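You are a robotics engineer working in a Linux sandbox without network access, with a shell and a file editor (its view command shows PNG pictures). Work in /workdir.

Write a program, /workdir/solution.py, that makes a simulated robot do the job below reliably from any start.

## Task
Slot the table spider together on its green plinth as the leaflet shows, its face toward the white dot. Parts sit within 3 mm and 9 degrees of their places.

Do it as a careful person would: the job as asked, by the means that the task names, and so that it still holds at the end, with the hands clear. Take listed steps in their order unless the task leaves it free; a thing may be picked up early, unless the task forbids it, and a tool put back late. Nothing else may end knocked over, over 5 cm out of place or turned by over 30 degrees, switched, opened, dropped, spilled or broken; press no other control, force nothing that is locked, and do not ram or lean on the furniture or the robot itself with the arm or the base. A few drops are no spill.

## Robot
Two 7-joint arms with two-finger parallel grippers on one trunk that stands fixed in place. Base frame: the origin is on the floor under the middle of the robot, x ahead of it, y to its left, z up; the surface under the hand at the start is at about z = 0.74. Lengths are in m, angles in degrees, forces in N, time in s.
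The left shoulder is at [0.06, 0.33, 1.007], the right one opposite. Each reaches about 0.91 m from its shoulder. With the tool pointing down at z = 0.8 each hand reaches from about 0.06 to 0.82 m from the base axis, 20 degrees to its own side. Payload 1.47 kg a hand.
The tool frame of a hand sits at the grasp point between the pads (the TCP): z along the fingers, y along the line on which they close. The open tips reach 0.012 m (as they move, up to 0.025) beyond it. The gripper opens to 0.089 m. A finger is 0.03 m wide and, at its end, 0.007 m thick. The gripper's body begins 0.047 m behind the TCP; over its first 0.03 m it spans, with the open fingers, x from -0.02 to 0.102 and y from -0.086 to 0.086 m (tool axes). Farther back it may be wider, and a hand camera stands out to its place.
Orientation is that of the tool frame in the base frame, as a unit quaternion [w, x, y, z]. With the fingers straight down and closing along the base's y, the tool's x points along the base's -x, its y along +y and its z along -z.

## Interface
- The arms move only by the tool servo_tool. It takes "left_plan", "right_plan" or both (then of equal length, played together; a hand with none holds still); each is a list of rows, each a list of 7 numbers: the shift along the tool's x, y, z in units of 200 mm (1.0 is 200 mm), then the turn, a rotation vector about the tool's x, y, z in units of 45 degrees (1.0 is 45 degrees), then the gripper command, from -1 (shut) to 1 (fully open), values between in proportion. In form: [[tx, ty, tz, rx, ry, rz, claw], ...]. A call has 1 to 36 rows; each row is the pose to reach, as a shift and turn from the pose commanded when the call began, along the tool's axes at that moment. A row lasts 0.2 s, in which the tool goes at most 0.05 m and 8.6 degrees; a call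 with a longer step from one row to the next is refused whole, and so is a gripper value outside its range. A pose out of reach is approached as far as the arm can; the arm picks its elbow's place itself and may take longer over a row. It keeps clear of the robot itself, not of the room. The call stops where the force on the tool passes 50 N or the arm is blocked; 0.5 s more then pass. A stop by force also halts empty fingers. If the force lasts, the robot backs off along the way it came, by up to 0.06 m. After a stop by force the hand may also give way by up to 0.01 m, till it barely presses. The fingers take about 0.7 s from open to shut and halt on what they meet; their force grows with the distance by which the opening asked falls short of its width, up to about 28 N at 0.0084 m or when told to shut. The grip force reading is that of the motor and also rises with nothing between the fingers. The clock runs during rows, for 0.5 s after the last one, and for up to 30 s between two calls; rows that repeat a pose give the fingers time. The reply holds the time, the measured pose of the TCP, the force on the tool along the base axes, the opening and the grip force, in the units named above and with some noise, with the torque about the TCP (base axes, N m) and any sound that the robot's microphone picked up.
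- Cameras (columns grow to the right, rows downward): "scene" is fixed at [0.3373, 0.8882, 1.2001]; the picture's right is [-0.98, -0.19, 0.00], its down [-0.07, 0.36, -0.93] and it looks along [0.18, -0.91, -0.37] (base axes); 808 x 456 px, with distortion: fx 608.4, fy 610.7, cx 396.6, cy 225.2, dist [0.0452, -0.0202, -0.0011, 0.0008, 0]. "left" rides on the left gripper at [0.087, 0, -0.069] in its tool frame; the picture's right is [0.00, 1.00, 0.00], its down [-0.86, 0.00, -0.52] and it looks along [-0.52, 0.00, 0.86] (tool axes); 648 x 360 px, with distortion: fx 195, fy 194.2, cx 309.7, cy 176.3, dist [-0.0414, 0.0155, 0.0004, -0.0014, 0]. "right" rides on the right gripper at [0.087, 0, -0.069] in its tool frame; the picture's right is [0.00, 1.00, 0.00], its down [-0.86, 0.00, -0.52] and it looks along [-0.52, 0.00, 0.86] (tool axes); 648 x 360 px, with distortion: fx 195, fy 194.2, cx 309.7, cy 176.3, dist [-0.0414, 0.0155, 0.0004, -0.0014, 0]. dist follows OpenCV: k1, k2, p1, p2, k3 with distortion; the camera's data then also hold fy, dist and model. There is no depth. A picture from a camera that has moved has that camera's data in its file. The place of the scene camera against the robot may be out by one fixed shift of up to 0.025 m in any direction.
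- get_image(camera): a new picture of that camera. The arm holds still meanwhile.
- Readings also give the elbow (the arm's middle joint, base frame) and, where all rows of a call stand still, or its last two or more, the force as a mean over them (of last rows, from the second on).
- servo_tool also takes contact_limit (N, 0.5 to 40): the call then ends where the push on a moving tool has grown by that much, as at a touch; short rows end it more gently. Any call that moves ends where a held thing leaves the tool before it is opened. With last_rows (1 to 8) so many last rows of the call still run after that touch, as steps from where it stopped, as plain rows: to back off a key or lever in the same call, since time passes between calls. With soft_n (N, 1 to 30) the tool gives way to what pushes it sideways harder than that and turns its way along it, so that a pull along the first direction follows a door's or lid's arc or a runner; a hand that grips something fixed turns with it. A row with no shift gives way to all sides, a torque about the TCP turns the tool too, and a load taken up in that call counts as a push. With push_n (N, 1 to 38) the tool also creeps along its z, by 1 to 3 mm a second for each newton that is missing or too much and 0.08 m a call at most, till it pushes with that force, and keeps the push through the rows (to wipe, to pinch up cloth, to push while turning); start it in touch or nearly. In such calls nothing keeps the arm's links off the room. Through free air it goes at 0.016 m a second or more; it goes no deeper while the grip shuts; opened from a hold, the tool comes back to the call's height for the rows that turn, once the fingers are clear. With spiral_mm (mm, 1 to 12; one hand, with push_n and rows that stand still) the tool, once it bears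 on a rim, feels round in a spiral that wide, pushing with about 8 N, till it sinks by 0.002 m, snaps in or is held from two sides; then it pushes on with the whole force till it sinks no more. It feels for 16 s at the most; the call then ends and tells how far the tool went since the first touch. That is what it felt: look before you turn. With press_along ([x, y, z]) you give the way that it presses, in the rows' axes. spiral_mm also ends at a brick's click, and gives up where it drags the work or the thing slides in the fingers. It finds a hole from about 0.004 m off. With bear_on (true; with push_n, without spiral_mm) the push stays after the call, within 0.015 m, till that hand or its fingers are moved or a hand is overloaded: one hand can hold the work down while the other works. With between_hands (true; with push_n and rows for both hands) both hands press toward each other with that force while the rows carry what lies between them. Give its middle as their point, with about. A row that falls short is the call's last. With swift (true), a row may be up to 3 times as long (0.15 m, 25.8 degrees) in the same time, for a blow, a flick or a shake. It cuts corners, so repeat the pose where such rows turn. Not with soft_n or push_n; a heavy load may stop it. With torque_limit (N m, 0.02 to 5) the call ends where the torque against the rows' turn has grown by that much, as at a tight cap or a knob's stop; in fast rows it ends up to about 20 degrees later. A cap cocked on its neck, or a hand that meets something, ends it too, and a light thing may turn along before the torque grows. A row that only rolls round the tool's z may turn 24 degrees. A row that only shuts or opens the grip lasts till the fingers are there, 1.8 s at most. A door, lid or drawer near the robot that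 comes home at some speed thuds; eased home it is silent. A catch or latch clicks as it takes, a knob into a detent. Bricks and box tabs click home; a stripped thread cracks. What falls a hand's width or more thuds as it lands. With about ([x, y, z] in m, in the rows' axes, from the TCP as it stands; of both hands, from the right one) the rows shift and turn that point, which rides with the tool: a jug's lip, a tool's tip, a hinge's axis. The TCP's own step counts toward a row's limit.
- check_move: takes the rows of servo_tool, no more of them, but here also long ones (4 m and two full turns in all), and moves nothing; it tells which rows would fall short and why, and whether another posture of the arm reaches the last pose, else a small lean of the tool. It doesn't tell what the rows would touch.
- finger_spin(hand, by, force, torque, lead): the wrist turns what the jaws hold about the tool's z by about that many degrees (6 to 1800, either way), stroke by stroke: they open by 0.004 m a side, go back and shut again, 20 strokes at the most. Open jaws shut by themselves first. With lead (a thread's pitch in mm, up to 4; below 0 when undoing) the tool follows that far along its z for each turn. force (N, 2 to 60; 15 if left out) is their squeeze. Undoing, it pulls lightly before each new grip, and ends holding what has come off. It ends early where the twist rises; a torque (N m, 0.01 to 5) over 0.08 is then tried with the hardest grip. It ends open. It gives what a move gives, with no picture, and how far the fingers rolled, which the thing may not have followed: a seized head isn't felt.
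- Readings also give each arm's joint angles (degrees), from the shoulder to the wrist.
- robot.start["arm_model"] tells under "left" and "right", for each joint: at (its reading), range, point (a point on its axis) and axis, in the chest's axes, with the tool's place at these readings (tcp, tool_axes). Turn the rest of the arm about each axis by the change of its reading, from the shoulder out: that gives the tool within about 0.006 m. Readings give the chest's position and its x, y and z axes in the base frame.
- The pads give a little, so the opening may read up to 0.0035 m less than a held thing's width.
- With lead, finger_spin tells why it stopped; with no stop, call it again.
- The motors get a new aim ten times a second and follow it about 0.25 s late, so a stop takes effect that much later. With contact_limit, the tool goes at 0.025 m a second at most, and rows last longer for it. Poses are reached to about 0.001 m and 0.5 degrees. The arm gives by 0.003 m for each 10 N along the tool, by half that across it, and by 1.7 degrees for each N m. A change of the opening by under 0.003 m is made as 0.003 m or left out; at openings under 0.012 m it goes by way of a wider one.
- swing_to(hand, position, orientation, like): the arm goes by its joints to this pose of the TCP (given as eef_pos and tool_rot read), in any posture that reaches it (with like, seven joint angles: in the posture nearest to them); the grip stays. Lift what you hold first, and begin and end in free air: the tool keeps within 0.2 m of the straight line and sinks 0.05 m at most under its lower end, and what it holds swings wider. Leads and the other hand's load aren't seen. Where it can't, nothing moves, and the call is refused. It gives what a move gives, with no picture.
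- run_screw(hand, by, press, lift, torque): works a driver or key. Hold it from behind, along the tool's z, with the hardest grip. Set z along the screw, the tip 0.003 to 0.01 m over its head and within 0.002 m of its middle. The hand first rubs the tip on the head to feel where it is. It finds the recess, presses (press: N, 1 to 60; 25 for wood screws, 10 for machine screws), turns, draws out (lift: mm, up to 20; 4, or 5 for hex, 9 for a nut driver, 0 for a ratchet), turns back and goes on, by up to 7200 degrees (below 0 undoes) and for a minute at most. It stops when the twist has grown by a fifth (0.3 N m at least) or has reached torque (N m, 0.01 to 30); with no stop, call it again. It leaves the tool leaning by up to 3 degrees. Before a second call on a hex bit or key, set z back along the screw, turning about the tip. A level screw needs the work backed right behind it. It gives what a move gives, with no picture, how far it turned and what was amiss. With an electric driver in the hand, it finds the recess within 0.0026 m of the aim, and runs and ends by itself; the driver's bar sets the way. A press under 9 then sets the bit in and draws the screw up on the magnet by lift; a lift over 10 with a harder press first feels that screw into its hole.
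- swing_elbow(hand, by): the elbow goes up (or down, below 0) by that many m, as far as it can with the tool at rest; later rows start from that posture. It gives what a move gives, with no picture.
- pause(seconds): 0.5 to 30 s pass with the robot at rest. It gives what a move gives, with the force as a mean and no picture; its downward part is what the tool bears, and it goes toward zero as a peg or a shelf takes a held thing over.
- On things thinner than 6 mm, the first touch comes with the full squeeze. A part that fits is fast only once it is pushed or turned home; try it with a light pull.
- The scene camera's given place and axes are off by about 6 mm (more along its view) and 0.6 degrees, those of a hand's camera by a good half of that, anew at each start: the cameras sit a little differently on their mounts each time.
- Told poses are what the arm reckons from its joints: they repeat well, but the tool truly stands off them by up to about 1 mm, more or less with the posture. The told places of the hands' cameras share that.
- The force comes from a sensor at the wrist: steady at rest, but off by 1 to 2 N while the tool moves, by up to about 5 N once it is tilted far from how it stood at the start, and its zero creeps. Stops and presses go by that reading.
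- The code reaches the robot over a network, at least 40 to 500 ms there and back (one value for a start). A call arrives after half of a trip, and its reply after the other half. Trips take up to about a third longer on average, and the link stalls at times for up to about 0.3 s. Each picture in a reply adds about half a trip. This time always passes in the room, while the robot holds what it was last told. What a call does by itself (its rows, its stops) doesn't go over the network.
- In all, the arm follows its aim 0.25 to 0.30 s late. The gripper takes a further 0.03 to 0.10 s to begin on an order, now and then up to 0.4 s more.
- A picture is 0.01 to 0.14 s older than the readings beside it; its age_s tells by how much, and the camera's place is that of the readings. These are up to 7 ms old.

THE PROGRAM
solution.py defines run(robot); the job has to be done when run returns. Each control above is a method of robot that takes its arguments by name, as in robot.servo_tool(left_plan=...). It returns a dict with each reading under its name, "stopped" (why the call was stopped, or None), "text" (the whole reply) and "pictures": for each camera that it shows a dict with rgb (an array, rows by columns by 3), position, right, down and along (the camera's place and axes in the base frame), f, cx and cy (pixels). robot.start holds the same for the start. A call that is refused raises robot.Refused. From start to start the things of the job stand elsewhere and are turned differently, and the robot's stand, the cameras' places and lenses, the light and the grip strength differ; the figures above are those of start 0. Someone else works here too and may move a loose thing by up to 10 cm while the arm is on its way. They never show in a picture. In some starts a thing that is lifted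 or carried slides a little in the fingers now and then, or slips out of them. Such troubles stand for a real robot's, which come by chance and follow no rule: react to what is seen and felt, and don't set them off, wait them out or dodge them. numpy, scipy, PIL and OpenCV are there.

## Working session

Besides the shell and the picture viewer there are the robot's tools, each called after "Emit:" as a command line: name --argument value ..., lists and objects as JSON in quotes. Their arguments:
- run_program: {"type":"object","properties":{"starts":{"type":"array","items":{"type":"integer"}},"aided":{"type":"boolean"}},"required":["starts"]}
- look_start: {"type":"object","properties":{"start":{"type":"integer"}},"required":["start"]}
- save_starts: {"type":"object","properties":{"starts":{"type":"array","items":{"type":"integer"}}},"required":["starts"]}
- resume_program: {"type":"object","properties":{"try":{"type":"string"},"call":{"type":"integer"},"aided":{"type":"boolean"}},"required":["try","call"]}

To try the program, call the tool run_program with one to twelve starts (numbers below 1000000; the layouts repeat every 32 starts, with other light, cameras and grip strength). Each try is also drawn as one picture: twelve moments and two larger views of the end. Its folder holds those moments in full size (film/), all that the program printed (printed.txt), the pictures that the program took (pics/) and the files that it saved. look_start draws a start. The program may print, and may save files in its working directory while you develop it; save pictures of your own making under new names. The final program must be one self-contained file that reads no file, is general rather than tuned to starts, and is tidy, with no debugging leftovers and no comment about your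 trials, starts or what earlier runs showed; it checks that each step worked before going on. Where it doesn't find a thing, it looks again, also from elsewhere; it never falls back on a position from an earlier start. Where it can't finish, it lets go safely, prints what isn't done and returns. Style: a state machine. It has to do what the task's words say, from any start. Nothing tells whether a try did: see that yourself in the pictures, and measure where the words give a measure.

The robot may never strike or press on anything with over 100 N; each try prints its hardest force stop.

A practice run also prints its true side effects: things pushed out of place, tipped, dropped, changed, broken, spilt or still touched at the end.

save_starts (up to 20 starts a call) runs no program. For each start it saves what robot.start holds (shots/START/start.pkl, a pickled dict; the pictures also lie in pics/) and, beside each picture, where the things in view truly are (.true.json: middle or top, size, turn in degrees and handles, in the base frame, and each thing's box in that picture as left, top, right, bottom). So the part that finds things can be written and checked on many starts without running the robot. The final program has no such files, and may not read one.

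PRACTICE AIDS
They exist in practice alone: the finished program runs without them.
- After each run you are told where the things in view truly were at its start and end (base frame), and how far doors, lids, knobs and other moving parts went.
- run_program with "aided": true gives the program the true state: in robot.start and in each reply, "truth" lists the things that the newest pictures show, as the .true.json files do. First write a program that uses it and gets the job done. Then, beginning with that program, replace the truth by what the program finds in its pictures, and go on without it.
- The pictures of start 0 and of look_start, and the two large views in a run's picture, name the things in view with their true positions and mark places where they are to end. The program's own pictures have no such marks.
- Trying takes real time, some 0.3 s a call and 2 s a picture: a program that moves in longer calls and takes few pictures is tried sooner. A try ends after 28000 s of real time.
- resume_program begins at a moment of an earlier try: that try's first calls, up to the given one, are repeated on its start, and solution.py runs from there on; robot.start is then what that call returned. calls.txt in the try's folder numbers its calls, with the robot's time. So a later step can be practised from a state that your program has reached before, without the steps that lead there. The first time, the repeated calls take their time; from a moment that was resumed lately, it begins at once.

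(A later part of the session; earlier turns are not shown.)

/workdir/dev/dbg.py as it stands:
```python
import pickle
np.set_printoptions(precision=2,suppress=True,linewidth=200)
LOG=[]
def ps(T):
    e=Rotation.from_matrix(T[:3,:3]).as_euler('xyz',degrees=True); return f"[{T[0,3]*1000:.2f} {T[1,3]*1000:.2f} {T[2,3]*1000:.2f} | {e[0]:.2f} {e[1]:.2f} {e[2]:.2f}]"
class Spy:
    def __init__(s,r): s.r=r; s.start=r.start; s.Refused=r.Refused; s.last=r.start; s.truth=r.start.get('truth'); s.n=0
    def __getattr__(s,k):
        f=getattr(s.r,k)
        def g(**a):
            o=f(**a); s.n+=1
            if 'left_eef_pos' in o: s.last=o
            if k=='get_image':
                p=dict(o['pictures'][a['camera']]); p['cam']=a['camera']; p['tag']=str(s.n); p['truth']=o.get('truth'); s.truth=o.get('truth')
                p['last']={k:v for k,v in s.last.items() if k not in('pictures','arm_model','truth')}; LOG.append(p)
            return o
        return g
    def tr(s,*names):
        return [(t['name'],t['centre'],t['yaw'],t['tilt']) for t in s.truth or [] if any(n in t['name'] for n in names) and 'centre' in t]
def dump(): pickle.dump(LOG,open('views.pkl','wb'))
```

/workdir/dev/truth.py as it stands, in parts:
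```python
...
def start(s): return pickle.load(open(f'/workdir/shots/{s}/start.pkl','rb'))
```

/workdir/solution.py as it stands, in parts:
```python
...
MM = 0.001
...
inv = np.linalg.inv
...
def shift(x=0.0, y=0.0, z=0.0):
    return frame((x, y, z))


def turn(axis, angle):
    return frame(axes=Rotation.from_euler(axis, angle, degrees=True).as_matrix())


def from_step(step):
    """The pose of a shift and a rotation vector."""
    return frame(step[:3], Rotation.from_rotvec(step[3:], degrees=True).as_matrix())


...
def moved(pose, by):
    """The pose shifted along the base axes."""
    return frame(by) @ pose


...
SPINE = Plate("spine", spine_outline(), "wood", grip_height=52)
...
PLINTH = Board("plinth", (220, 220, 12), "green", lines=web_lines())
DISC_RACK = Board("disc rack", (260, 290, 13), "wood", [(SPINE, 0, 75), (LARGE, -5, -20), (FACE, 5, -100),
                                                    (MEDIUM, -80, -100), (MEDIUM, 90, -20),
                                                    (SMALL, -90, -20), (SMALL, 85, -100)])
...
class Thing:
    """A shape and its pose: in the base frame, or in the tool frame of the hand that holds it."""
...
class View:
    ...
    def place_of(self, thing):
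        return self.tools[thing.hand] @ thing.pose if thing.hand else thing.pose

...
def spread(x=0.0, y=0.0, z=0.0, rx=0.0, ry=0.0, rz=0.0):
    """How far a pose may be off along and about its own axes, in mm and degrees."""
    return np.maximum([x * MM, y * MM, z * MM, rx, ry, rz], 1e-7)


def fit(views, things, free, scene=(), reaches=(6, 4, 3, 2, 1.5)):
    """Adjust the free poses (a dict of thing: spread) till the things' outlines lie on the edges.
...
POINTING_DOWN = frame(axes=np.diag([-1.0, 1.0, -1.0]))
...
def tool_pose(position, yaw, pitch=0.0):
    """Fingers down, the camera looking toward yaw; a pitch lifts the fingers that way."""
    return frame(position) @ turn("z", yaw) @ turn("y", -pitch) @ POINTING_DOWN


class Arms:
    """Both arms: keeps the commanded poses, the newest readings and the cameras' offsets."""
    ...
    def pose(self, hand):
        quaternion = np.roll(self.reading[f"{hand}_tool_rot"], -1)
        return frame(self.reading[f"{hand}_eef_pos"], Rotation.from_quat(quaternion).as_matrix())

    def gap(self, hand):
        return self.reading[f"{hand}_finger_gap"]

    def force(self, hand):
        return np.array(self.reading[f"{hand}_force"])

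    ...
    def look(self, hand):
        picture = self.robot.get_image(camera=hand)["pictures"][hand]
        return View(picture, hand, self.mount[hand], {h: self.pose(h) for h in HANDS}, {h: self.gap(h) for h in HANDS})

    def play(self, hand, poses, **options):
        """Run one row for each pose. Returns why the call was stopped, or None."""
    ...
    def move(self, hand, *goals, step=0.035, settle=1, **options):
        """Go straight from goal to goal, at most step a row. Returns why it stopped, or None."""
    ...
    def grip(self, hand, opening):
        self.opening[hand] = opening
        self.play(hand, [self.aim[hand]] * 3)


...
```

View /workdir/start0/pics/000_scene.png

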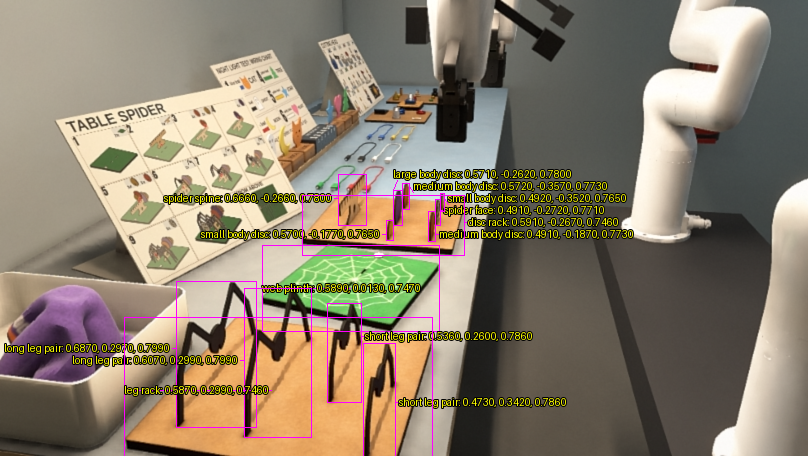

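```bash
cd /workdir && ls runs/009_start2 runs/009_start2/* | head -60; cat runs/009_start2/printed.txt; cat shots/2/pics/000_scene.true.json | head -80
```

```text
runs/009_start2/calls.txt
runs/009_start2/film.png
runs/009_start2/printed.txt
runs/009_start2/solution.py
runs/009_start2/views.pkl

runs/009_start2:
calls.txt
film
film.png
pics
printed.txt
solution.py
views.pkl

runs/009_start2/film:
00_0s.png
01_5s.png
02_11s.png
03_11s.png
04_17s.png
05_22s.png
06_28s.png
07_33s.png
08_39s.png
09_39s.png
10_45s.png
11_49s.png

runs/009_start2/pics:
000_left.json
000_left.png
000_right.json
000_right.png
000_scene.json
000_scene.png
004_right.json
004_right.png
006_right.json
006_right.png
008_right.json
008_right.png
015_right.json
015_right.png
017_right.json
017_right.png
019_right.json
019_right.png
021_right.json
021_right.png
023_right.json
023_right.png
026_right.json
026_right.png
028_right.json
028_right.png
030_right.json
030_right.png
032_right.json
032_right.png
dict_values([(np.float64(0.928714859437751), 996)]) [639.91 -255.96 742.20 | 0.17 0.09 -91.40]
     pos [ 639.2 -256.2  818.6] err [-0.48 -0.12 -0.1 ] F [-0.7 -0.1  0. ] T [0.01, -0.1, 0.01] gap 0.0304 0.0 
dict_values([(np.float64(0.9251207729468599), 414)]) [638.95 -256.06 742.12 | -0.36 0.12 -91.40]
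before grip [-0.21 -0.96 76.33 | 179.63 -0.08 179.87]
     pos [ 639.2 -256.3  818.7] err [-0.48 -0.22 -0.  ] F [-0.5 -0.1  0.1] T [0.01, -0.06, 0.0] gap 0.0041 26.0 
rel [0.67 0.43 4.76 | -0.11 0.10 0.03] P [577.51 23.63 750.85 | 0.11 -0.14 -4.20] held [-0.23 -0.18 76.47 | 179.86 -0.09 179.76] [  1. 237.] [  0.85 403.  ] cam-aim [-0.2   0.01 -0.42] eef-aim [-0.6  0.  -0.2]
(0, 0, 0) rel [0.85 0.40 4.95 | -0.21 0.10 0.02] P [577.54 23.64 750.86 | 0.12 -0.14 -4.20] held [-0.22 -0.32 76.58 | 179.75 -0.09 179.76] [  1. 238.] [  0.85 387.  ] cam-aim [ 0.01  0.11 -0.1 ] eef-aim [-0.5  0.   0. ]
(0, 0.3, 0) rel [0.82 0.38 4.84 | -0.21 0.10 0.02] P [577.54 23.66 750.88 | 0.12 -0.13 -4.20] held [-0.21 -0.32 76.66 | 179.75 -0.10 179.76] [  1. 238.] [  0.84 388.  ] cam-aim [ 0.01 -0.19 -0.11] eef-aim [-0.6 -0.3  0. ]
(0, 0.3, 0) rel [0.80 0.32 4.77 | -0.28 0.12 0.02] P [577.47 23.63 750.88 | 0.12 -0.13 -4.20] held [-0.21 -0.40 76.74 | 179.69 -0.11 179.76] [  1. 238.] [  0.83 386.  ] cam-aim [-0.09 -0.49 -0.11] eef-aim [-0.6 -0.6  0. ]
(0, 0.3, 0) rel [1.15 1.35 4.56 | -0.19 0.11 0.02] P [577.74 23.97 751.11 | 0.11 -0.12 -4.18] held [-0.20 -0.27 76.82 | 179.78 -0.12 179.77] [  1. 237.] [  0.79 388.  ] cam-aim [ 0.61  0.44 -0.01] eef-aim [ 0.  -0.  -0.2]
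(0, -0.3, 0) rel [1.19 1.37 4.53 | -0.16 0.14 0.02] P [577.72 23.99 751.07 | 0.11 -0.15 -4.18] held [-0.20 -0.24 76.89 | 179.80 -0.13 179.76] [  1. 237.] [  0.79 391.  ] cam-aim [ 0.62  0.74 -0.  ] eef-aim [ 0.   0.2 -0.2]
(0, -0.3, 0) rel [0.81 0.43 4.44 | -0.09 0.16 0.03] P [577.82 23.75 751.10 | 0.11 -0.13 -4.21] held [-0.20 -0.14 76.94 | 179.88 -0.14 179.75] [  1. 238.] [  0.84 404.  ] cam-aim [ 0.29 -0.21 -0.03] eef-aim [-0.7 -0.6 -0.3]
(0, -1, 0) rel [1.29 -1.10 4.36 | -0.37 0.18 0.01] P [577.58 23.71 751.02 | 0.12 -0.12 -4.18] held [-0.19 -0.48 76.96 | 179.61 -0.15 179.76] [  1. 240.] [  0.86 388.  ] cam-aim [ 0.48 -0.48 -0.15] eef-aim [-0.1 -0.7 -0.3]
(1, 0, 0) rel [2.68 -0.41 4.43 | -0.40 0.17 0.02] P [577.68 23.65 750.95 | 0.11 -0.14 -4.19] held [-0.16 -0.53 77.01 | 179.57 -0.16 179.77] [  1. 239.] [  0.83 386.  ] cam-aim [ 1.02  0.11 -0.1 ] eef-aim [ 0.3  0.  -0.1]
(-1, 0, 0) rel [1.27 -1.14 4.32 | -0.43 0.19 0.02] P [577.66 23.80 751.04 | 0.12 -0.14 -4.18] held [-0.16 -0.56 77.04 | 179.54 -0.18 179.76] [  1. 240.] [  0.85 389.  ] cam-aim [ 0.52 -0.36 -0.1 ] eef-aim [-0.2 -0.5 -0.1]
(0, 0.7, 0) rel [0.88 0.31 4.31 | -0.30 0.20 0.05] P [577.58 23.68 751.32 | 0.12 -0.15 -4.19] held [-0.15 -0.40 77.09 | 179.67 -0.19 179.76] [  1. 238.] [  0.83 391.  ] cam-aim [0.14 0.15 0.22] eef-aim [-0.4  0.  -0.2]
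(0, 0, -2) rel [0.97 0.24 2.18 | -0.25 0.22 0.03] P [577.39 23.90 751.15 | 0.12 -0.13 -4.20] held [-0.14 -0.34 77.14 | 179.72 -0.21 179.76] [  1. 240.] [  0.83 391.  ] cam-aim [ 0.09  0.22 -0.03] eef-aim [-0.2  0.  -0.2]
rel [0.98 0.29 2.22 | -0.22 0.23 0.03] P [577.37 23.89 751.19 | 0.13 -0.12 -4.19] held [-0.12 -0.30 77.16 | 179.75 -0.22 179.76] [  1. 240.] [  0.84 391.  ] cam-aim [0.1  0.22 0.07] eef-aim [-0.2  0.  -0.2]
rel [-0.33 -0.42 2.26 | -0.35 0.24 0.03] P [577.66 23.90 751.17 | 0.12 -0.15 -4.17] held [-0.11 -0.46 77.18 | 179.62 -0.23 179.76] [  1. 234.] [  0.84 390.  ] cam-aim [0.35 0.26 0.32] eef-aim [-0.17 -0.01  0.02]
rel [-0.12 0.08 2.14 | 0.13 0.07 0.02] P [577.64 23.83 751.13 | 0.11 -0.14 -4.18] held [-0.08 -0.44 77.22 | 179.63 -0.25 179.76] [  1. 233.] [  0.8 388. ] cam-aim [0.3  0.11 0.46] eef-aim [-0.28 -0.06  0.18]
rel [-0.11 0.07 2.12 | 0.14 0.09 0.02] P [577.61 23.75 751.13 | 0.11 -0.14 -4.18] held [-0.07 -0.44 77.23 | 179.64 -0.26 179.76] [  1. 234.] [  0.81 390.  ] cam-aim [ 0.27 -0.09  0.59] eef-aim [-0.21 -0.16  0.31]
stopped in row 6 (right hand): the force on the tool changed by as much as was asked; the commanded pose now lies on the row's line, as far along as the tool got
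     pos [577.   23.6 826.6] err [0.29 0.04 0.  ] F [-0.2  0.1 -0.2] T [-0.02, -0.02, 0.01] gap 0.0041 26.3 stopped in row 6 (right hand): the force on the tool changed by as muc
rel [0.33 0.31 -1.63 | -0.05 0.14 0.05] P [577.58 24.04 751.20 | 0.11 -0.12 -4.21] held [-0.05 -0.64 77.23 | 179.44 -0.28 179.74] [  1. 234.] [  0.78 377.  ] cam-aim [0.8 0.6 0.2] eef-aim [0.29 0.04 0.  ]
[('web plinth', [0.577, 0.023, 0.747], -95.0, 0), ('spider spine', [0.578, 0.023, 0.788], -5.0, 0)]
None
     pos [570.6  23.2 826.6] err [-0.11 -0.36  0.  ] F [-0.2 -0.1  0.1] T [0.0, -0.05, 0.01] gap 0.0041 25.9 
None
     pos [564.3  23.5 826.6] err [-0.41 -0.06  0.  ] F [-0.5  0.  -0.5] T [0.02, -0.05, 0.0] gap 0.0041 25.5 
None
     pos [558.6  23.4 826.6] err [-0.11 -0.16  0.  ] F [-0.1  0.1  0. ] T [-0.02, -0.03, 0.01] gap 0.0041 25.5 
rel [-18.16 -1.33 -1.48 | 0.06 0.12 -0.02] P [577.56 23.74 750.99 | 0.10 -0.11 -4.19] held [-0.03 -0.54 77.25 | 179.56 -0.30 179.77] [  1. 257.] [  0.89 387.  ] cam-aim [ 0.22 -0.06  0.13] eef-aim [-0.11 -0.16  0.  ]
[('web plinth', [0.577, 0.023, 0.747], -95.0, 0), ('spider spine', [0.559, 0.023, 0.788], -5.0, 0)]
    pull pos [558.7  23.4 828.7] err [-0.01 -0.16  0.1 ] F [-0.2  0.  -0.4] T [0.01, -0.04, 0.01] gap 0.0041 26.5 
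     pos [558.6  23.3 826.6] err [-0.11 -0.26  0.  ] F [-0.1  0.1 -0.2] T [-0.02, 0.03, 0.01] gap 0.0041 25.6 
    0.006 pos [558.7  23.3 826.7] err [-0.01 -0.26  0.1 ] F [-0.6  0.2 -0.5] T [-0.02, -0.1, 0.0] gap 0.0053 0.0 
    0.009 pos [558.7  23.3 826.7] err [-0.01 -0.26  0.1 ] F [-0.5  0.2 -0.3] T [-0.02, -0.09, 0.0] gap 0.0088 0.1 
    0.012 pos [558.7  23.3 826.7] err [-0.01 -0.26  0.1 ] F [-0.5  0.2 -0.4] T [-0.03, -0.09, 0.0] gap 0.0116 0.1 
    0.02 pos [558.7  23.3 826.7] err [-0.01 -0.26  0.1 ] F [-0.5  0.2 -0.6] T [-0.02, -0.08, 0.0] gap 0.0196 0.1 
[('web plinth', [0.577, 0.023, 0.747], -95.0, 0), ('spider spine', [0.559, 0.023, 0.788], -5.0, 0)]
{"time_s": 0.0, "things": [{"name": "web plinth", "centre": [0.577, 0.023, 0.747], "size": [0.22, 0.22, 0.015], "yaw": -95.0, "tilt": 0, "foot_top_z": [0.74, 0.755], "box": [345, 263, 519, 331]}, {"name": "spider spine", "centre": [0.638, -0.257, 0.78], "size": [0.205, 0.004, 0.072], "yaw": -92.0, "tilt": 0, "foot_top_z": [0.744, 0.816], "box": [526, 281, 639, 367]}, {"name": "spider face", "centre": [0.463, -0.256, 0.771], "size": [0.05, 0.004, 0.054], "yaw": -92.0, "tilt": 0, "foot_top_z": [0.744, 0.798], "box": [445, 340, 470, 386]}, {"name": "short leg pair", "centre": [0.426, 0.327, 0.786], "size": [0.132, 0.004, 0.085], "yaw": -87.0, "tilt": 0, "foot_top_z": [0.744, 0.829], "box": [276, 211, 299, 261]}, {"name": "long leg pair", "centre": [0.563, 0.295, 0.799], "size": [0.2, 0.004, 0.111], "yaw": -87.0, "tilt": 0, "foot_top_z": [0.744, 0.855], "box": [337, 194, 380, 261]}, {"name": "long leg pair", "centre": [0.643, 0.3, 0.799], "size": [0.2, 0.004, 0.111], "yaw": -87.0, "tilt": 0, "foot_top_z": [0.744, 0.855], "box": [369, 191, 416, 255]}, {"name": "short leg pair", "centre": [0.495, 0.251, 0.786], "size": [0.132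, 0.004, 0.085], "yaw": -87.0, "tilt": 0, "foot_top_z": [0.744, 0.829], "box": [320, 216, 349, 268]}, {"name": "small body disc", "centre": [0.461, -0.336, 0.765], "size": [0.042, 0.004, 0.041], "yaw": -92.0, "tilt": 0, "foot_top_z": [0.744, 0.785], "box": [482, 381, 508, 421]}, {"name": "medium body disc", "centre": [0.466, -0.171, 0.773], "size": [0.06, 0.004, 0.059], "yaw": -92.0, "tilt": 0, "foot_top_z": [0.744, 0.803], "box": [414, 311, 437, 356]}, {"name": "large body disc", "centre": [0.543, -0.249, 0.78], "size": [0.074, 0.004, 0.073], "yaw": -92.0, "tilt": 0, "foot_top_z": [0.744, 0.817], "box": [492, 312, 529, 371]}, {"name": "medium body disc", "centre": [0.54, -0.344, 0.773], "size": [0.06, 0.004, 0.059], "yaw": -92.0, "tilt": 0, "foot_top_z": [0.744, 0.803], "box": [541, 354, 580, 409]}, {"name": "small body disc", "centre": [0.546, -0.164, 0.765], "size": [0.042, 0.004, 0.041], "yaw": -92.0, "tilt": 0, "foot_top_z": [0.744, 0.785], "box": [464, 312, 483, 341]}, {"name": "disc rack", "centre": [0.563, -0.255, 0.746], "size": [0.26, 0.29, 0.013], "yaw": -92.0, "tilt": 0, "foot_top_z": [0.74, 0.753], "box": [379, 308, 696, 458]}, {"name": "leg rack", "centre": [0.543, 0.294, 0.746], "size": [0.26, 0.29, 0.013], "yaw": -87.0, "tilt": 0, "foot_top_z": [0.74, 0.753], "box": [259, 227, 443, 286]}]}
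```

```bash
cd /workdir && cat > dev/ex6.py <<'EOF'
def run(robot):
    robot=Spy(robot); A=Arms(robot)
    try: go(robot,A)
    finally: dump()
def go(robot,A):
    A.mount['left'].pose=from_step(np.array([2.83e-3,0.19e-3,-2.99e-3,-0.08,-0.13,0.07])); A.mount['right'].pose=from_step(np.array([-2.05e-3,2.12e-3,10.39e-3,-0.22,0.42,-0.21]))
    h='right'
    def st(tag=''): print('   ',tag,'t',A.reading['clock'],'pos',A.pose(h)[:3,3]*1000,'err',(A.pose(h)-A.aim[h])[:3,3]*1000,'F',A.force(h),'T',A.reading[h+'_torque'],'gap',A.gap(h),A.reading[h+'_finger_force'],(A.reading['stopped'] or '')[:300])
    A.move('left',tool_pose((0.42,0.35,1.05),30))
    sp=Thing(SPINE,shift(0.638,-0.257,0.744)@turn('z',-92))
    rack=Thing(DISC_RACK,shift(0.563,-0.255,0.753)@turn('z',-92))
    A.opening[h]=0.03
    G=shift(0,0,0.052+0.0245)@POINTING_DOWN
    A.move(h,moved(sp.pose@G,(-0.05,0,0.08))); v1=A.look(h)
    A.move(h,moved(sp.pose@G,(0,0,0.04))); v2=A.look(h)
    print(fit([v1,v2],[sp],{sp:spread(3,3,0,0,0,2)},[rack]).values(),ps(sp.pose))
    A.move(h,sp.pose@G,step=0.01); v=A.look(h); st()
    held=Thing(SPINE,inv(v.tools[h])@sp.pose,h); print('before grip',ps(held.pose))
    held.pose[1,3]=0
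    A.grip(h,0); st()
    A.move(h,moved(A.aim[h],(0,0,0.015)),step=0.005); A.move(h,moved(A.aim[h],(0,0,0.1)))
    P=Thing(PLINTH,shift(0.578,0.024,0.752)@turn('z',-4.3))
    A.move(h,moved(P.pose@G,(0,0,0.1)),moved(P.pose@G,(0,0,0.004)))
    def measure():
        v=A.look(h)
        r=fit([v],[P,held],{P:spread(3,3,1,.3,.3,1),held:spread(.3,1,.05,.3,.1,1)},[P,held],reaches=(4,3,2,1.5))
        rel=inv(P.pose)@v.place_of(held)
        print('rel',ps(rel),'P',ps(P.pose),'held',ps(held.pose),np.round(r[P],2),np.round(r[held],2))
        return v,rel
    for i in range(2):
        v,rel=measure()
        want=P.pose@shift(0,0,0.003)
        A.move(h,A.aim[h]@inv(v.tools[h])@want@inv(held.pose))
    measure()
    A.play(h,[A.aim[h]]*3,push_n=15,spiral_mm=3); st('spiral'); print(A.reading['text']); A.aim[h]=A.pose(h)
    measure(); print(robot.tr('spine','plinth'))
    A.play(h,[A.aim[h]]*5,push_n=25); st('push'); print(A.reading['text']);A.aim[h]=A.pose(h)
    measure(); print(robot.tr('spine','plinth'))
    for i in range(3):
        print(A.move(h,moved(A.aim[h],(-0.025,0,0)),step=0.005,contact_limit=20)); st()
    A.look(h); print(robot.tr('spine','plinth'))
    A.move(h,moved(A.aim[h],(0,0,0.001)),step=0.003); st('pull'); A.move(h,moved(A.aim[h],(0,0,0.001)),step=0.003); st('pull'); A.look(h); print(robot.tr('spine','plinth')); A.move(h,moved(A.aim[h],(0,0,-0.002)),step=0.003); st()
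    for g in (0.009,0.02): A.grip(h,g); st(g)
    A.move(h,moved(A.aim[h],(0,0,0.05))); A.look(h); print(robot.tr('spine','plinth'))
EOF
cat src/p[1-4]*.py dev/dbg.py dev/ex6.py > solution.py
```

```text
(no output)
```

Emit:
run_program --starts '[2]' --aided true

```text
start 2: the program ran to its end; ended at 40 s after 32 calls; force stops 0; side effects: none; picture: runs/010_start2/film.png
truly, at the start (base frame, m): web plinth middle [0.577, 0.023, 0.747], turned -95.0 degrees; spider spine middle [0.638, -0.257, 0.78], turned -92.0 degrees; spider face middle [0.463, -0.256, 0.771], turned -92.0 degrees; short leg pair middle [0.426, 0.327, 0.786], turned -87.0 degrees; long leg pair middle [0.563, 0.295, 0.799], turned -87.0 degrees; long leg pair middle [0.643, 0.3, 0.799], turned -87.0 degrees; short leg pair middle [0.495, 0.251, 0.786], turned -87.0 degrees; small body disc middle [0.461, -0.336, 0.765], turned -92.0 degrees; medium body disc middle [0.466, -0.171, 0.773], turned -92.0 degrees; large body disc middle [0.543, -0.249, 0.78], turned -92.0 degrees; medium body disc middle [0.54, -0.344, 0.773], turned -92.0 degrees; small body disc middle [0.546, -0.164, 0.765], turned -92.0 degrees; disc rack middle [0.563, -0.255, 0.746], turned -92.0 degrees; leg rack middle [0.543, 0.294, 0.746], turned -87.0 degrees
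truly, at the end (base frame, m): web plinth middle [0.507, 0.023, 0.747], turned -95.0 degrees; spider spine middle [0.507, 0.023, 0.78], turned -5.0 degrees; spider face middle [0.463, -0.256, 0.771], turned -92.0 degrees; short leg pair middle [0.426, 0.327, 0.786], turned -87.0 degrees; long leg pair middle [0.563, 0.295, 0.799], turned -87.0 degrees; long leg pair middle [0.643, 0.3, 0.799], turned -87.0 degrees; short leg pair middle [0.495, 0.251, 0.786], turned -87.0 degrees; small body disc middle [0.461, -0.336, 0.765], turned -92.0 degrees; medium body disc middle [0.466, -0.171, 0.773], turned -92.0 degrees; large body disc middle [0.543, -0.249, 0.78], turned -92.0 degrees; medium body disc middle [0.54, -0.344, 0.773], turned -92.0 degrees; small body disc middle [0.546, -0.164, 0.765], turned -92.0 degrees; leg rack middle [0.543, 0.294, 0.746], turned -87.0 degrees; disc rack middle [0.563, -0.255, 0.746], turned -92.0 degrees; spider leaflet middle [0.881, -0.112, 0.873], turned -104.0 degrees
.0, 0)]
    push t 26.4 pos [576.3  24.3 818.6] err [ 2.2  2.3 -2. ] F [-7.9 -5.  23. ] T [-0.38, 0.12, 0.02] gap 0.0041 25.5 
clock: 26.4
left_eef_pos: [0.4191, 0.35, 1.0504]
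left_tool_rot: [-0.003, -0.26, 0.966, -0.001]
left_force: [-0.1, 0.2, -0.1]
left_mean force: [-0.04, 0.15, -0.09]
left_torque: [-0.03, 0.0, 0.01]
left_finger_gap: 0.0887
left_finger_force: 0.1
left_joint angles: [62.9, -40.1, -48.3, 123.9, -28.6, 86.2, -125.4]
left_elbow: [0.021, 0.4921, 1.2538]
right_eef_pos: [0.5763, 0.0243, 0.8186]
right_tool_rot: [0.005, 0.037, 0.999, -0.001]
right_force: [-7.9, -5.0, 23.0]
right_mean force: [-6.81, -3.93, 17.24]
right_torque: [-0.38, 0.12, 0.02]
right_finger_gap: 0.0041
right_finger_force: 25.5
right_joint angles: [28.5, 39.4, 7.9, 86.5, -6.7, 54.2, -137.2]
right_elbow: [0.255, -0.2161, 1.1999]
right joints allow a turn about the tool's z of: [340.0, -60.0]
chest position: [-0.0005, -0.0001, 1.0071]
chest axes: [[1.0, 0.0, 0.0006], [0.0, 1.0, 0.0001], [-0.0006, -0.0001, 1.0]]
rel [1.79 1.53 -8.73 | -0.19 -0.57 0.01] P [576.52 22.96 751.07 | 0.12 -0.13 -4.07] held [-0.68 0.18 76.36 | -179.99 0.11 179.79] [  1. 229.] [  0.88 392.  ]
[('web plinth', [0.576, 0.022, 0.747], -94.0, 0), ('spider spine', [0.577, 0.023, 0.78], -4.0, 1)]
fell short
     t 28.5 pos [558.4  23.7 816.7] err [0. 0. 0.] F [ 6.5 -1.  15.6] T [-0.05, 0.1, 0.03] gap 0.0041 26.0 
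None
     t 30.3 pos [532.1  24.  815.1] err [-1.3  0.3 -1.6] F [ 4.5 -0.1 13.5] T [-0.07, -0.16, 0.08] gap 0.0041 25.8 
None
     t 32.2 pos [506.8  23.6 814. ] err [-1.6 -0.1 -2.7] F [ 5.4  0.1 11.1] T [0.01, -0.2, -0.01] gap 0.0041 25.7 
[('web plinth', [0.509, 0.023, 0.747], -95.0, 0), ('spider spine', [0.509, 0.023, 0.78], -5.0, 1)]
    pull t 33.4 pos [505.7  23.4 813.8] err [-2.7 -0.3 -3.9] F [ 4.2 -0.7 11. ] T [-0.05, -0.07, 0.03] gap 0.0041 26.1 
    pull t 34.5 pos [504.8  23.3 813.6] err [0. 0. 0.] F [4.8 0.5 8.7] T [-0.02, -0.23, -0.07] gap 0.0041 25.8 
[('web plinth', [0.507, 0.023, 0.747], -95.0, 0), ('spider spine', [0.507, 0.022, 0.78], -5.0, 0)]
     t 35.7 pos [504.7  23.6 813.6] err [-0.1  0.3  2. ] F [ 2.  -1.3 12.1] T [-0.12, 0.06, 0.03] gap 0.0041 25.5 
    0.009 t 37.3 pos [504.7  23.5 813.5] err [-0.1  0.2  1.9] F [ 0.3  0.2 -0.1] T [-0.03, 0.04, 0.0] gap 0.008 0.1 
    0.02 t 38.8 pos [504.7  23.6 813.6] err [-0.1  0.3  2. ] F [-0.1  0.2  0.2] T [-0.03, -0.02, -0.02] gap 0.0201 0.0 
[('web plinth', [0.507, 0.023, 0.747], -95.0, 0), ('spider spine', [0.507, 0.023, 0.78], -5.0, 0)]
```

```bash
cd /workdir && head -c 3300 runs/010_start2/printed.txt | grep -v '^left_'; cat runs/010_start2/calls.txt | cut -c1-150 | tail -18
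```

```text
dict_values([(np.float64(0.8693415637860082), 972)]) [639.35 -255.62 744.00 | 0.00 -0.00 -91.42]
     t 8.6 pos [ 638.8 -256.   820.3] err [-0.55 -0.38 -0.2 ] F [-0.5 -0.4  0.1] T [0.05, -0.07, 0.01] gap 0.0304 0.1 
before grip [-0.20 0.05 76.34 | -179.85 0.17 179.88]
     t 10.4 pos [ 638.7 -256.   820.1] err [-0.65 -0.38 -0.4 ] F [-0.6 -0.3  0. ] T [0.03, -0.09, 0.01] gap 0.0041 25.6 
rel [1.18 -0.02 4.77 | -0.19 -0.04 -0.07] P [577.69 23.93 751.22 | 0.11 -0.12 -4.20] held [-0.49 -0.09 76.35 | 179.97 0.14 179.76] [  1. 238.] [  0.82 394.  ]
rel [0.57 0.18 2.71 | -0.15 -0.00 -0.08] P [577.56 23.77 751.16 | 0.13 -0.13 -4.19] held [-0.67 -0.02 76.35 | -179.97 0.12 179.76] [  1. 234.] [  0.82 404.  ]
rel [0.50 0.07 3.87 | 0.44 -0.19 0.39] P [577.78 23.63 751.00 | 0.11 -0.14 -4.19] held [-0.76 0.09 76.36 | -179.87 0.11 179.77] [  1. 236.] [  0.82 413.  ]
    spiral t 24.6 pos [574.1  22.  820.6] err [0. 0. 0.] F [-0.7  0.2  0.1] T [-0.05, -0.08, 0.0] gap 0.0041 26.0 stopped in row 3 (right hand): it sank and bears again, or is held from two sides; the commanded pose is now the measured one
clock: 24.6
right_eef_pos: [0.5741, 0.022, 0.8206]
right_tool_rot: [0.001, 0.038, 0.999, -0.001]
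right_force: [-0.7, 0.2, 0.1]
right_mean force: [-2.44, -0.84, 6.92]
right_torque: [-0.05, -0.08, 0.0]
right_finger_gap: 0.0041
right_finger_force: 26.0
right_joint angles: [28.3, 38.8, 7.9, 87.0, -6.2, 54.6, -137.6]
right_elbow: [0.2539, -0.217, 1.2029]
right joints allow a turn about the tool's z of: [340.0, -60.0]
the right tool went since the first touch: [-0.0029, -0.0017, -0.0076]
chest position: [0.0, 0.0001, 1.0071]
chest axes: [[1.0, 0.0, 0.0], [0.0, 1.0, 0.0], [0.0, 0.0, 1.0]]
stopped in row 3 (right hand): it sank and bears again, or is held from two sides; the commanded pose is now the measured one
rel [0.39 0.26 -6.90 | -0.06 -0.04 -0.09] P [575.38 21.88 750.93 | 0.11 -0.14 -4.00] held [-0.79 0.09 76.36 | -179.89 0.12 179.75] [  1. 229.] [  0.85 407.  ]
[('web plinth', [0.575, 0.021, 0.747], -94.0, 0), ('spider spine', [0.575, 0.021, 0.78], -5.0, 0)]
    push t 26.4 pos [576.3  24.3 818.6] err [ 2.2  2.3 -2. ] F [-7.9 -5.  23. ] T [-0.38, 0.12, 0.02] gap 0.0041 25.5 
clock: 26.4
right_eef_pos: [0.5763, 0.0243, 0.8186]
right_tool_rot: [0.005, 0.037, 0.999, -0.001]
right_force: [-7.9, -5.0, 23.0]
right_mean force: [-6.81, -3.93, 17.24]
right_torque: [-0.38, 0.12, 0.02]
right_finger_gap: 0.0041
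right_finger_force: 25.5
right_joint angles: [28.5, 39.4, 7.9, 86.5, -6.7, 54.2, -137.2]
right_elbow: [0.255, -0.2161, 1.1999]
right joints allow a turn about the tool's z of: [340.0, -60.0]
chest position:
15 19.5 s servo_tool
16 19.6 s get_image
17 24.6 s servo_tool
18 24.7 s get_image
19 26.4 s servo_tool
20 26.5 s get_image
21 28.5 s servo_tool
22 30.3 s servo_tool
23 32.2 s servo_tool
24 32.3 s get_image
25 33.4 s servo_tool
26 34.5 s servo_tool
27 34.5 s get_image
28 35.7 s servo_tool
29 37.3 s servo_tool
30 38.8 s servo_tool
31 40.0 s servo_tool
32 40.1 s get_image
```

```bash
cd /workdir && cat > dev/ex7.py <<'EOF'
def run(robot):
    robot=Spy(robot); A=Arms(robot)
    print({k:[(j['at'],j['range']) for j in v['joints']] if 'joints' in v else v for k,v in robot.start['arm_model'].items()})
    h='right'
    A.move('left',tool_pose((0.42,0.35,1.05),30))
    A.grip(h,0); A.grip(h,0)
    for yaw,depths in ((-90,(4,8,12,16,20,25,30,35,40,45,50,60)),(0,(4,15,30,45))):
        A.move(h,tool_pose((0.31,-0.2,0.95),yaw),tool_pose((0.31,-0.2,0.80),yaw))
        x=0.345
        for d in depths:
            z=0.74+0.0245-d*MM
            A.move(h,tool_pose((x-0.012,-0.2,A.aim[h][2,3]),yaw),tool_pose((x-0.012,-0.2,z),yaw),contact_limit=8)
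            s=A.move(h,tool_pose((x+0.05,-0.2,z),yaw),step=0.002,contact_limit=3,settle=0)
            x=A.pose(h)[0,3]; print(yaw,d,A.pose(h)[:3,3]*1000,A.force(h),(s or '')[:20])
        A.move(h,tool_pose((0.31,-0.2,z),yaw),tool_pose((0.31,-0.2,0.95),yaw))
EOF
cat src/p[1-4]*.py dev/dbg.py dev/ex7.py > solution.py
```

```text
(no output)
```

Emit:
run_program --starts '[2]'

```text
start 2: the program ran to its end; ended at 81 s after 39 calls; force stops 0; side effects: none; picture: runs/011_start2/film.png
truly, at the start (base frame, m): web plinth middle [0.577, 0.023, 0.747], turned -95.0 degrees; spider spine middle [0.638, -0.257, 0.78], turned -92.0 degrees; spider face middle [0.463, -0.256, 0.771], turned -92.0 degrees; short leg pair middle [0.426, 0.327, 0.786], turned -87.0 degrees; long leg pair middle [0.563, 0.295, 0.799], turned -87.0 degrees; long leg pair middle [0.643, 0.3, 0.799], turned -87.0 degrees; short leg pair middle [0.495, 0.251, 0.786], turned -87.0 degrees; small body disc middle [0.461, -0.336, 0.765], turned -92.0 degrees; medium body disc middle [0.466, -0.171, 0.773], turned -92.0 degrees; large body disc middle [0.543, -0.249, 0.78], turned -92.0 degrees; medium body disc middle [0.54, -0.344, 0.773], turned -92.0 degrees; small body disc middle [0.546, -0.164, 0.765], turned -92.0 degrees; disc rack middle [0.563, -0.255, 0.746], turned -92.0 degrees; leg rack middle [0.543, 0.294, 0.746], turned -87.0 degrees
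truly, at the end (base frame, m): web plinth middle [0.577, 0.023, 0.747], turned -95.0 degrees; spider spine middle [0.638, -0.257, 0.78], turned -92.0 degrees; spider face middle [0.463, -0.256, 0.771], turned -92.0 degrees; short leg pair middle [0.426, 0.327, 0.786], turned -87.0 degrees; long leg pair middle [0.563, 0.295, 0.799], turned -87.0 degrees; long leg pair middle [0.643, 0.3, 0.799], turned -87.0 degrees; short leg pair middle [0.495, 0.251, 0.786], turned -87.0 degrees; small body disc middle [0.461, -0.336, 0.765], turned -92.0 degrees; medium body disc middle [0.466, -0.171, 0.773], turned -92.0 degrees; large body disc middle [0.543, -0.249, 0.78], turned -92.0 degrees; medium body disc middle [0.54, -0.344, 0.773], turned -92.0 degrees; small body disc middle [0.546, -0.164, 0.765], turned -92.0 degrees; disc rack middle [0.563, -0.255, 0.746], turned -92.0 degrees; leg rack middle [0.543, 0.294, 0.746], turned -87.0 degrees
39.34], 'range': [[-175.0, 175.0], [-116.0, 118.0], [-175.0, 175.0], [-3.0, 181.0], [-175.0, 175.0], [-95.0, 178.0], [-175.0, 175.0]], 'point': [[0.06, 0.33, 0.0], [0.06, 0.33, 0.0], [0.036, 0.4797, 0.2507], [0.078, 0.4547, 0.2697], [0.3587, 0.2516, 0.3268], [0.3587, 0.2516, 0.3268], [0.4164, 0.2021, 0.2298]], 'axis': [[0.0, 0.0, -1.0], [0.9874, 0.1585, 0.0], [0.082, -0.5111, -0.8556], [0.5928, 0.7151, -0.3703], [-0.7581, 0.6507, 0.0431], [0.6514, 0.7588, 0.0004], [-0.0002, -0.0003, 1.0]], 'slides': [False, False, False, False, False, False, False], 'tcp': [0.4165, 0.2022, 0.08], 'tool_axes': [[-1.0, -0.0003, -0.0002], [-0.0003, 1.0, 0.0003], [0.0002, 0.0003, -1.0]]}, 'right': {'at': [30.65, -4.05, 0.14, 112.75, -0.01, 71.21, -149.35], 'range': [[-175.0, 175.0], [-116.0, 118.0], [-175.0, 175.0], [-3.0, 181.0], [-175.0, 175.0], [-95.0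, 178.0], [-175.0, 175.0]], 'point': [[0.06, -0.33, 0.0], [0.06, -0.33, 0.0], [0.0422, -0.3405, 0.2923], [0.0872, -0.3137, 0.296], [0.3872, -0.1349, 0.2596], [0.3872, -0.1349, 0.2596], [0.4526, -0.096, 0.1627]], 'axis': [[0.0, 0.0, 1.0], [-0.5098, 0.8603, 0.0], [-0.0607, -0.036, 0.9975], [-0.512, 0.859, -0.0002], [0.8137, 0.4849, -0.3206], [-0.512, 0.859, -0.0003], [0.0015, 0.0006, -1.0]], 'slides': [False, False, False, False, False, False, False], 'tcp': [0.4529, -0.0959, 0.0129], 'tool_axes': [[-1.0, -0.0026, -0.0015], [-0.0026, 1.0, 0.0006], [0.0015, 0.0006, -1.0]]}}
-90 4 [ 338.9 -199.8  760.6] [-1.2 -0.3 -0.2] stopped in row 6 (ri
-90 8 [ 332.4 -199.8  755.8] [-1.1 -0.1 -0.3] stopped in row 5 (ri
-90 12 [ 332.2 -199.9  752.2] [-1.   0.3  0.3] stopped in row 8 (ri
-90 16 [ 332.2 -199.8  748.1] [-0.7 -0.2 -0.3] stopped in row 9 (ri
-90 20 [ 332.2 -200.   744.1] [-0.7  0.4  0.2] stopped in row 8 (ri
-90 25 [ 332.1 -200.2  739.3] [-0.8  0.  -0.2] stopped in row 9 (ri
-90 30 [ 332.3 -200.   733.8] [-0.6 -0.3 -0.3] stopped in row 9 (ri
-90 35 [ 332.1 -200.   729.2] [-1.1 -0.1  0.2] stopped in row 9 (ri
-90 40 [ 332.3 -200.   724.5] [-1.1 -0.3 -0.1] stopped in row 9 (ri
-90 45 [ 328.  -199.8  720.1] [-1.  -0.3  1.2] stopped in row 6 (ri
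-90 50 [ 323.3 -200.1  715.1] [-1.  -0.2  1. ] stopped in row 6 (ri
-90 60 [ 316.3 -199.7  708.5] [-1.  -1.3  3.7] stopped in row 5 (ri
0 4 [ 333.8 -200.   764.6] [-1.9 -1.7  4.6] stopped in row 3 (ri
0 15 [ 330.4 -199.1  751.3] [-1.2 -0.3 -0.1] stopped in row 7 (ri
0 30 [ 330.2 -199.9  735.9] [-1.2  0.1  0. ] stopped in row 8 (ri
0 45 [ 329.6 -200.   720.7] [-0.4  0.  -0.1] stopped in row 9 (ri
```

```bash
cd /workdir && python3 -c "
import cv2,glob,numpy as np
f=sorted(glob.glob('runs/011_start2/film/*'))
a=cv2.imread(f[0]); b=cv2.imread(f[3]); print(a.shape)
cv2.imwrite('dev/a.png',np.hstack([a,b]))"; sed -i 's/xx/xx/' src/p1_geometry.py
```

```text
(400, 640, 3)
```

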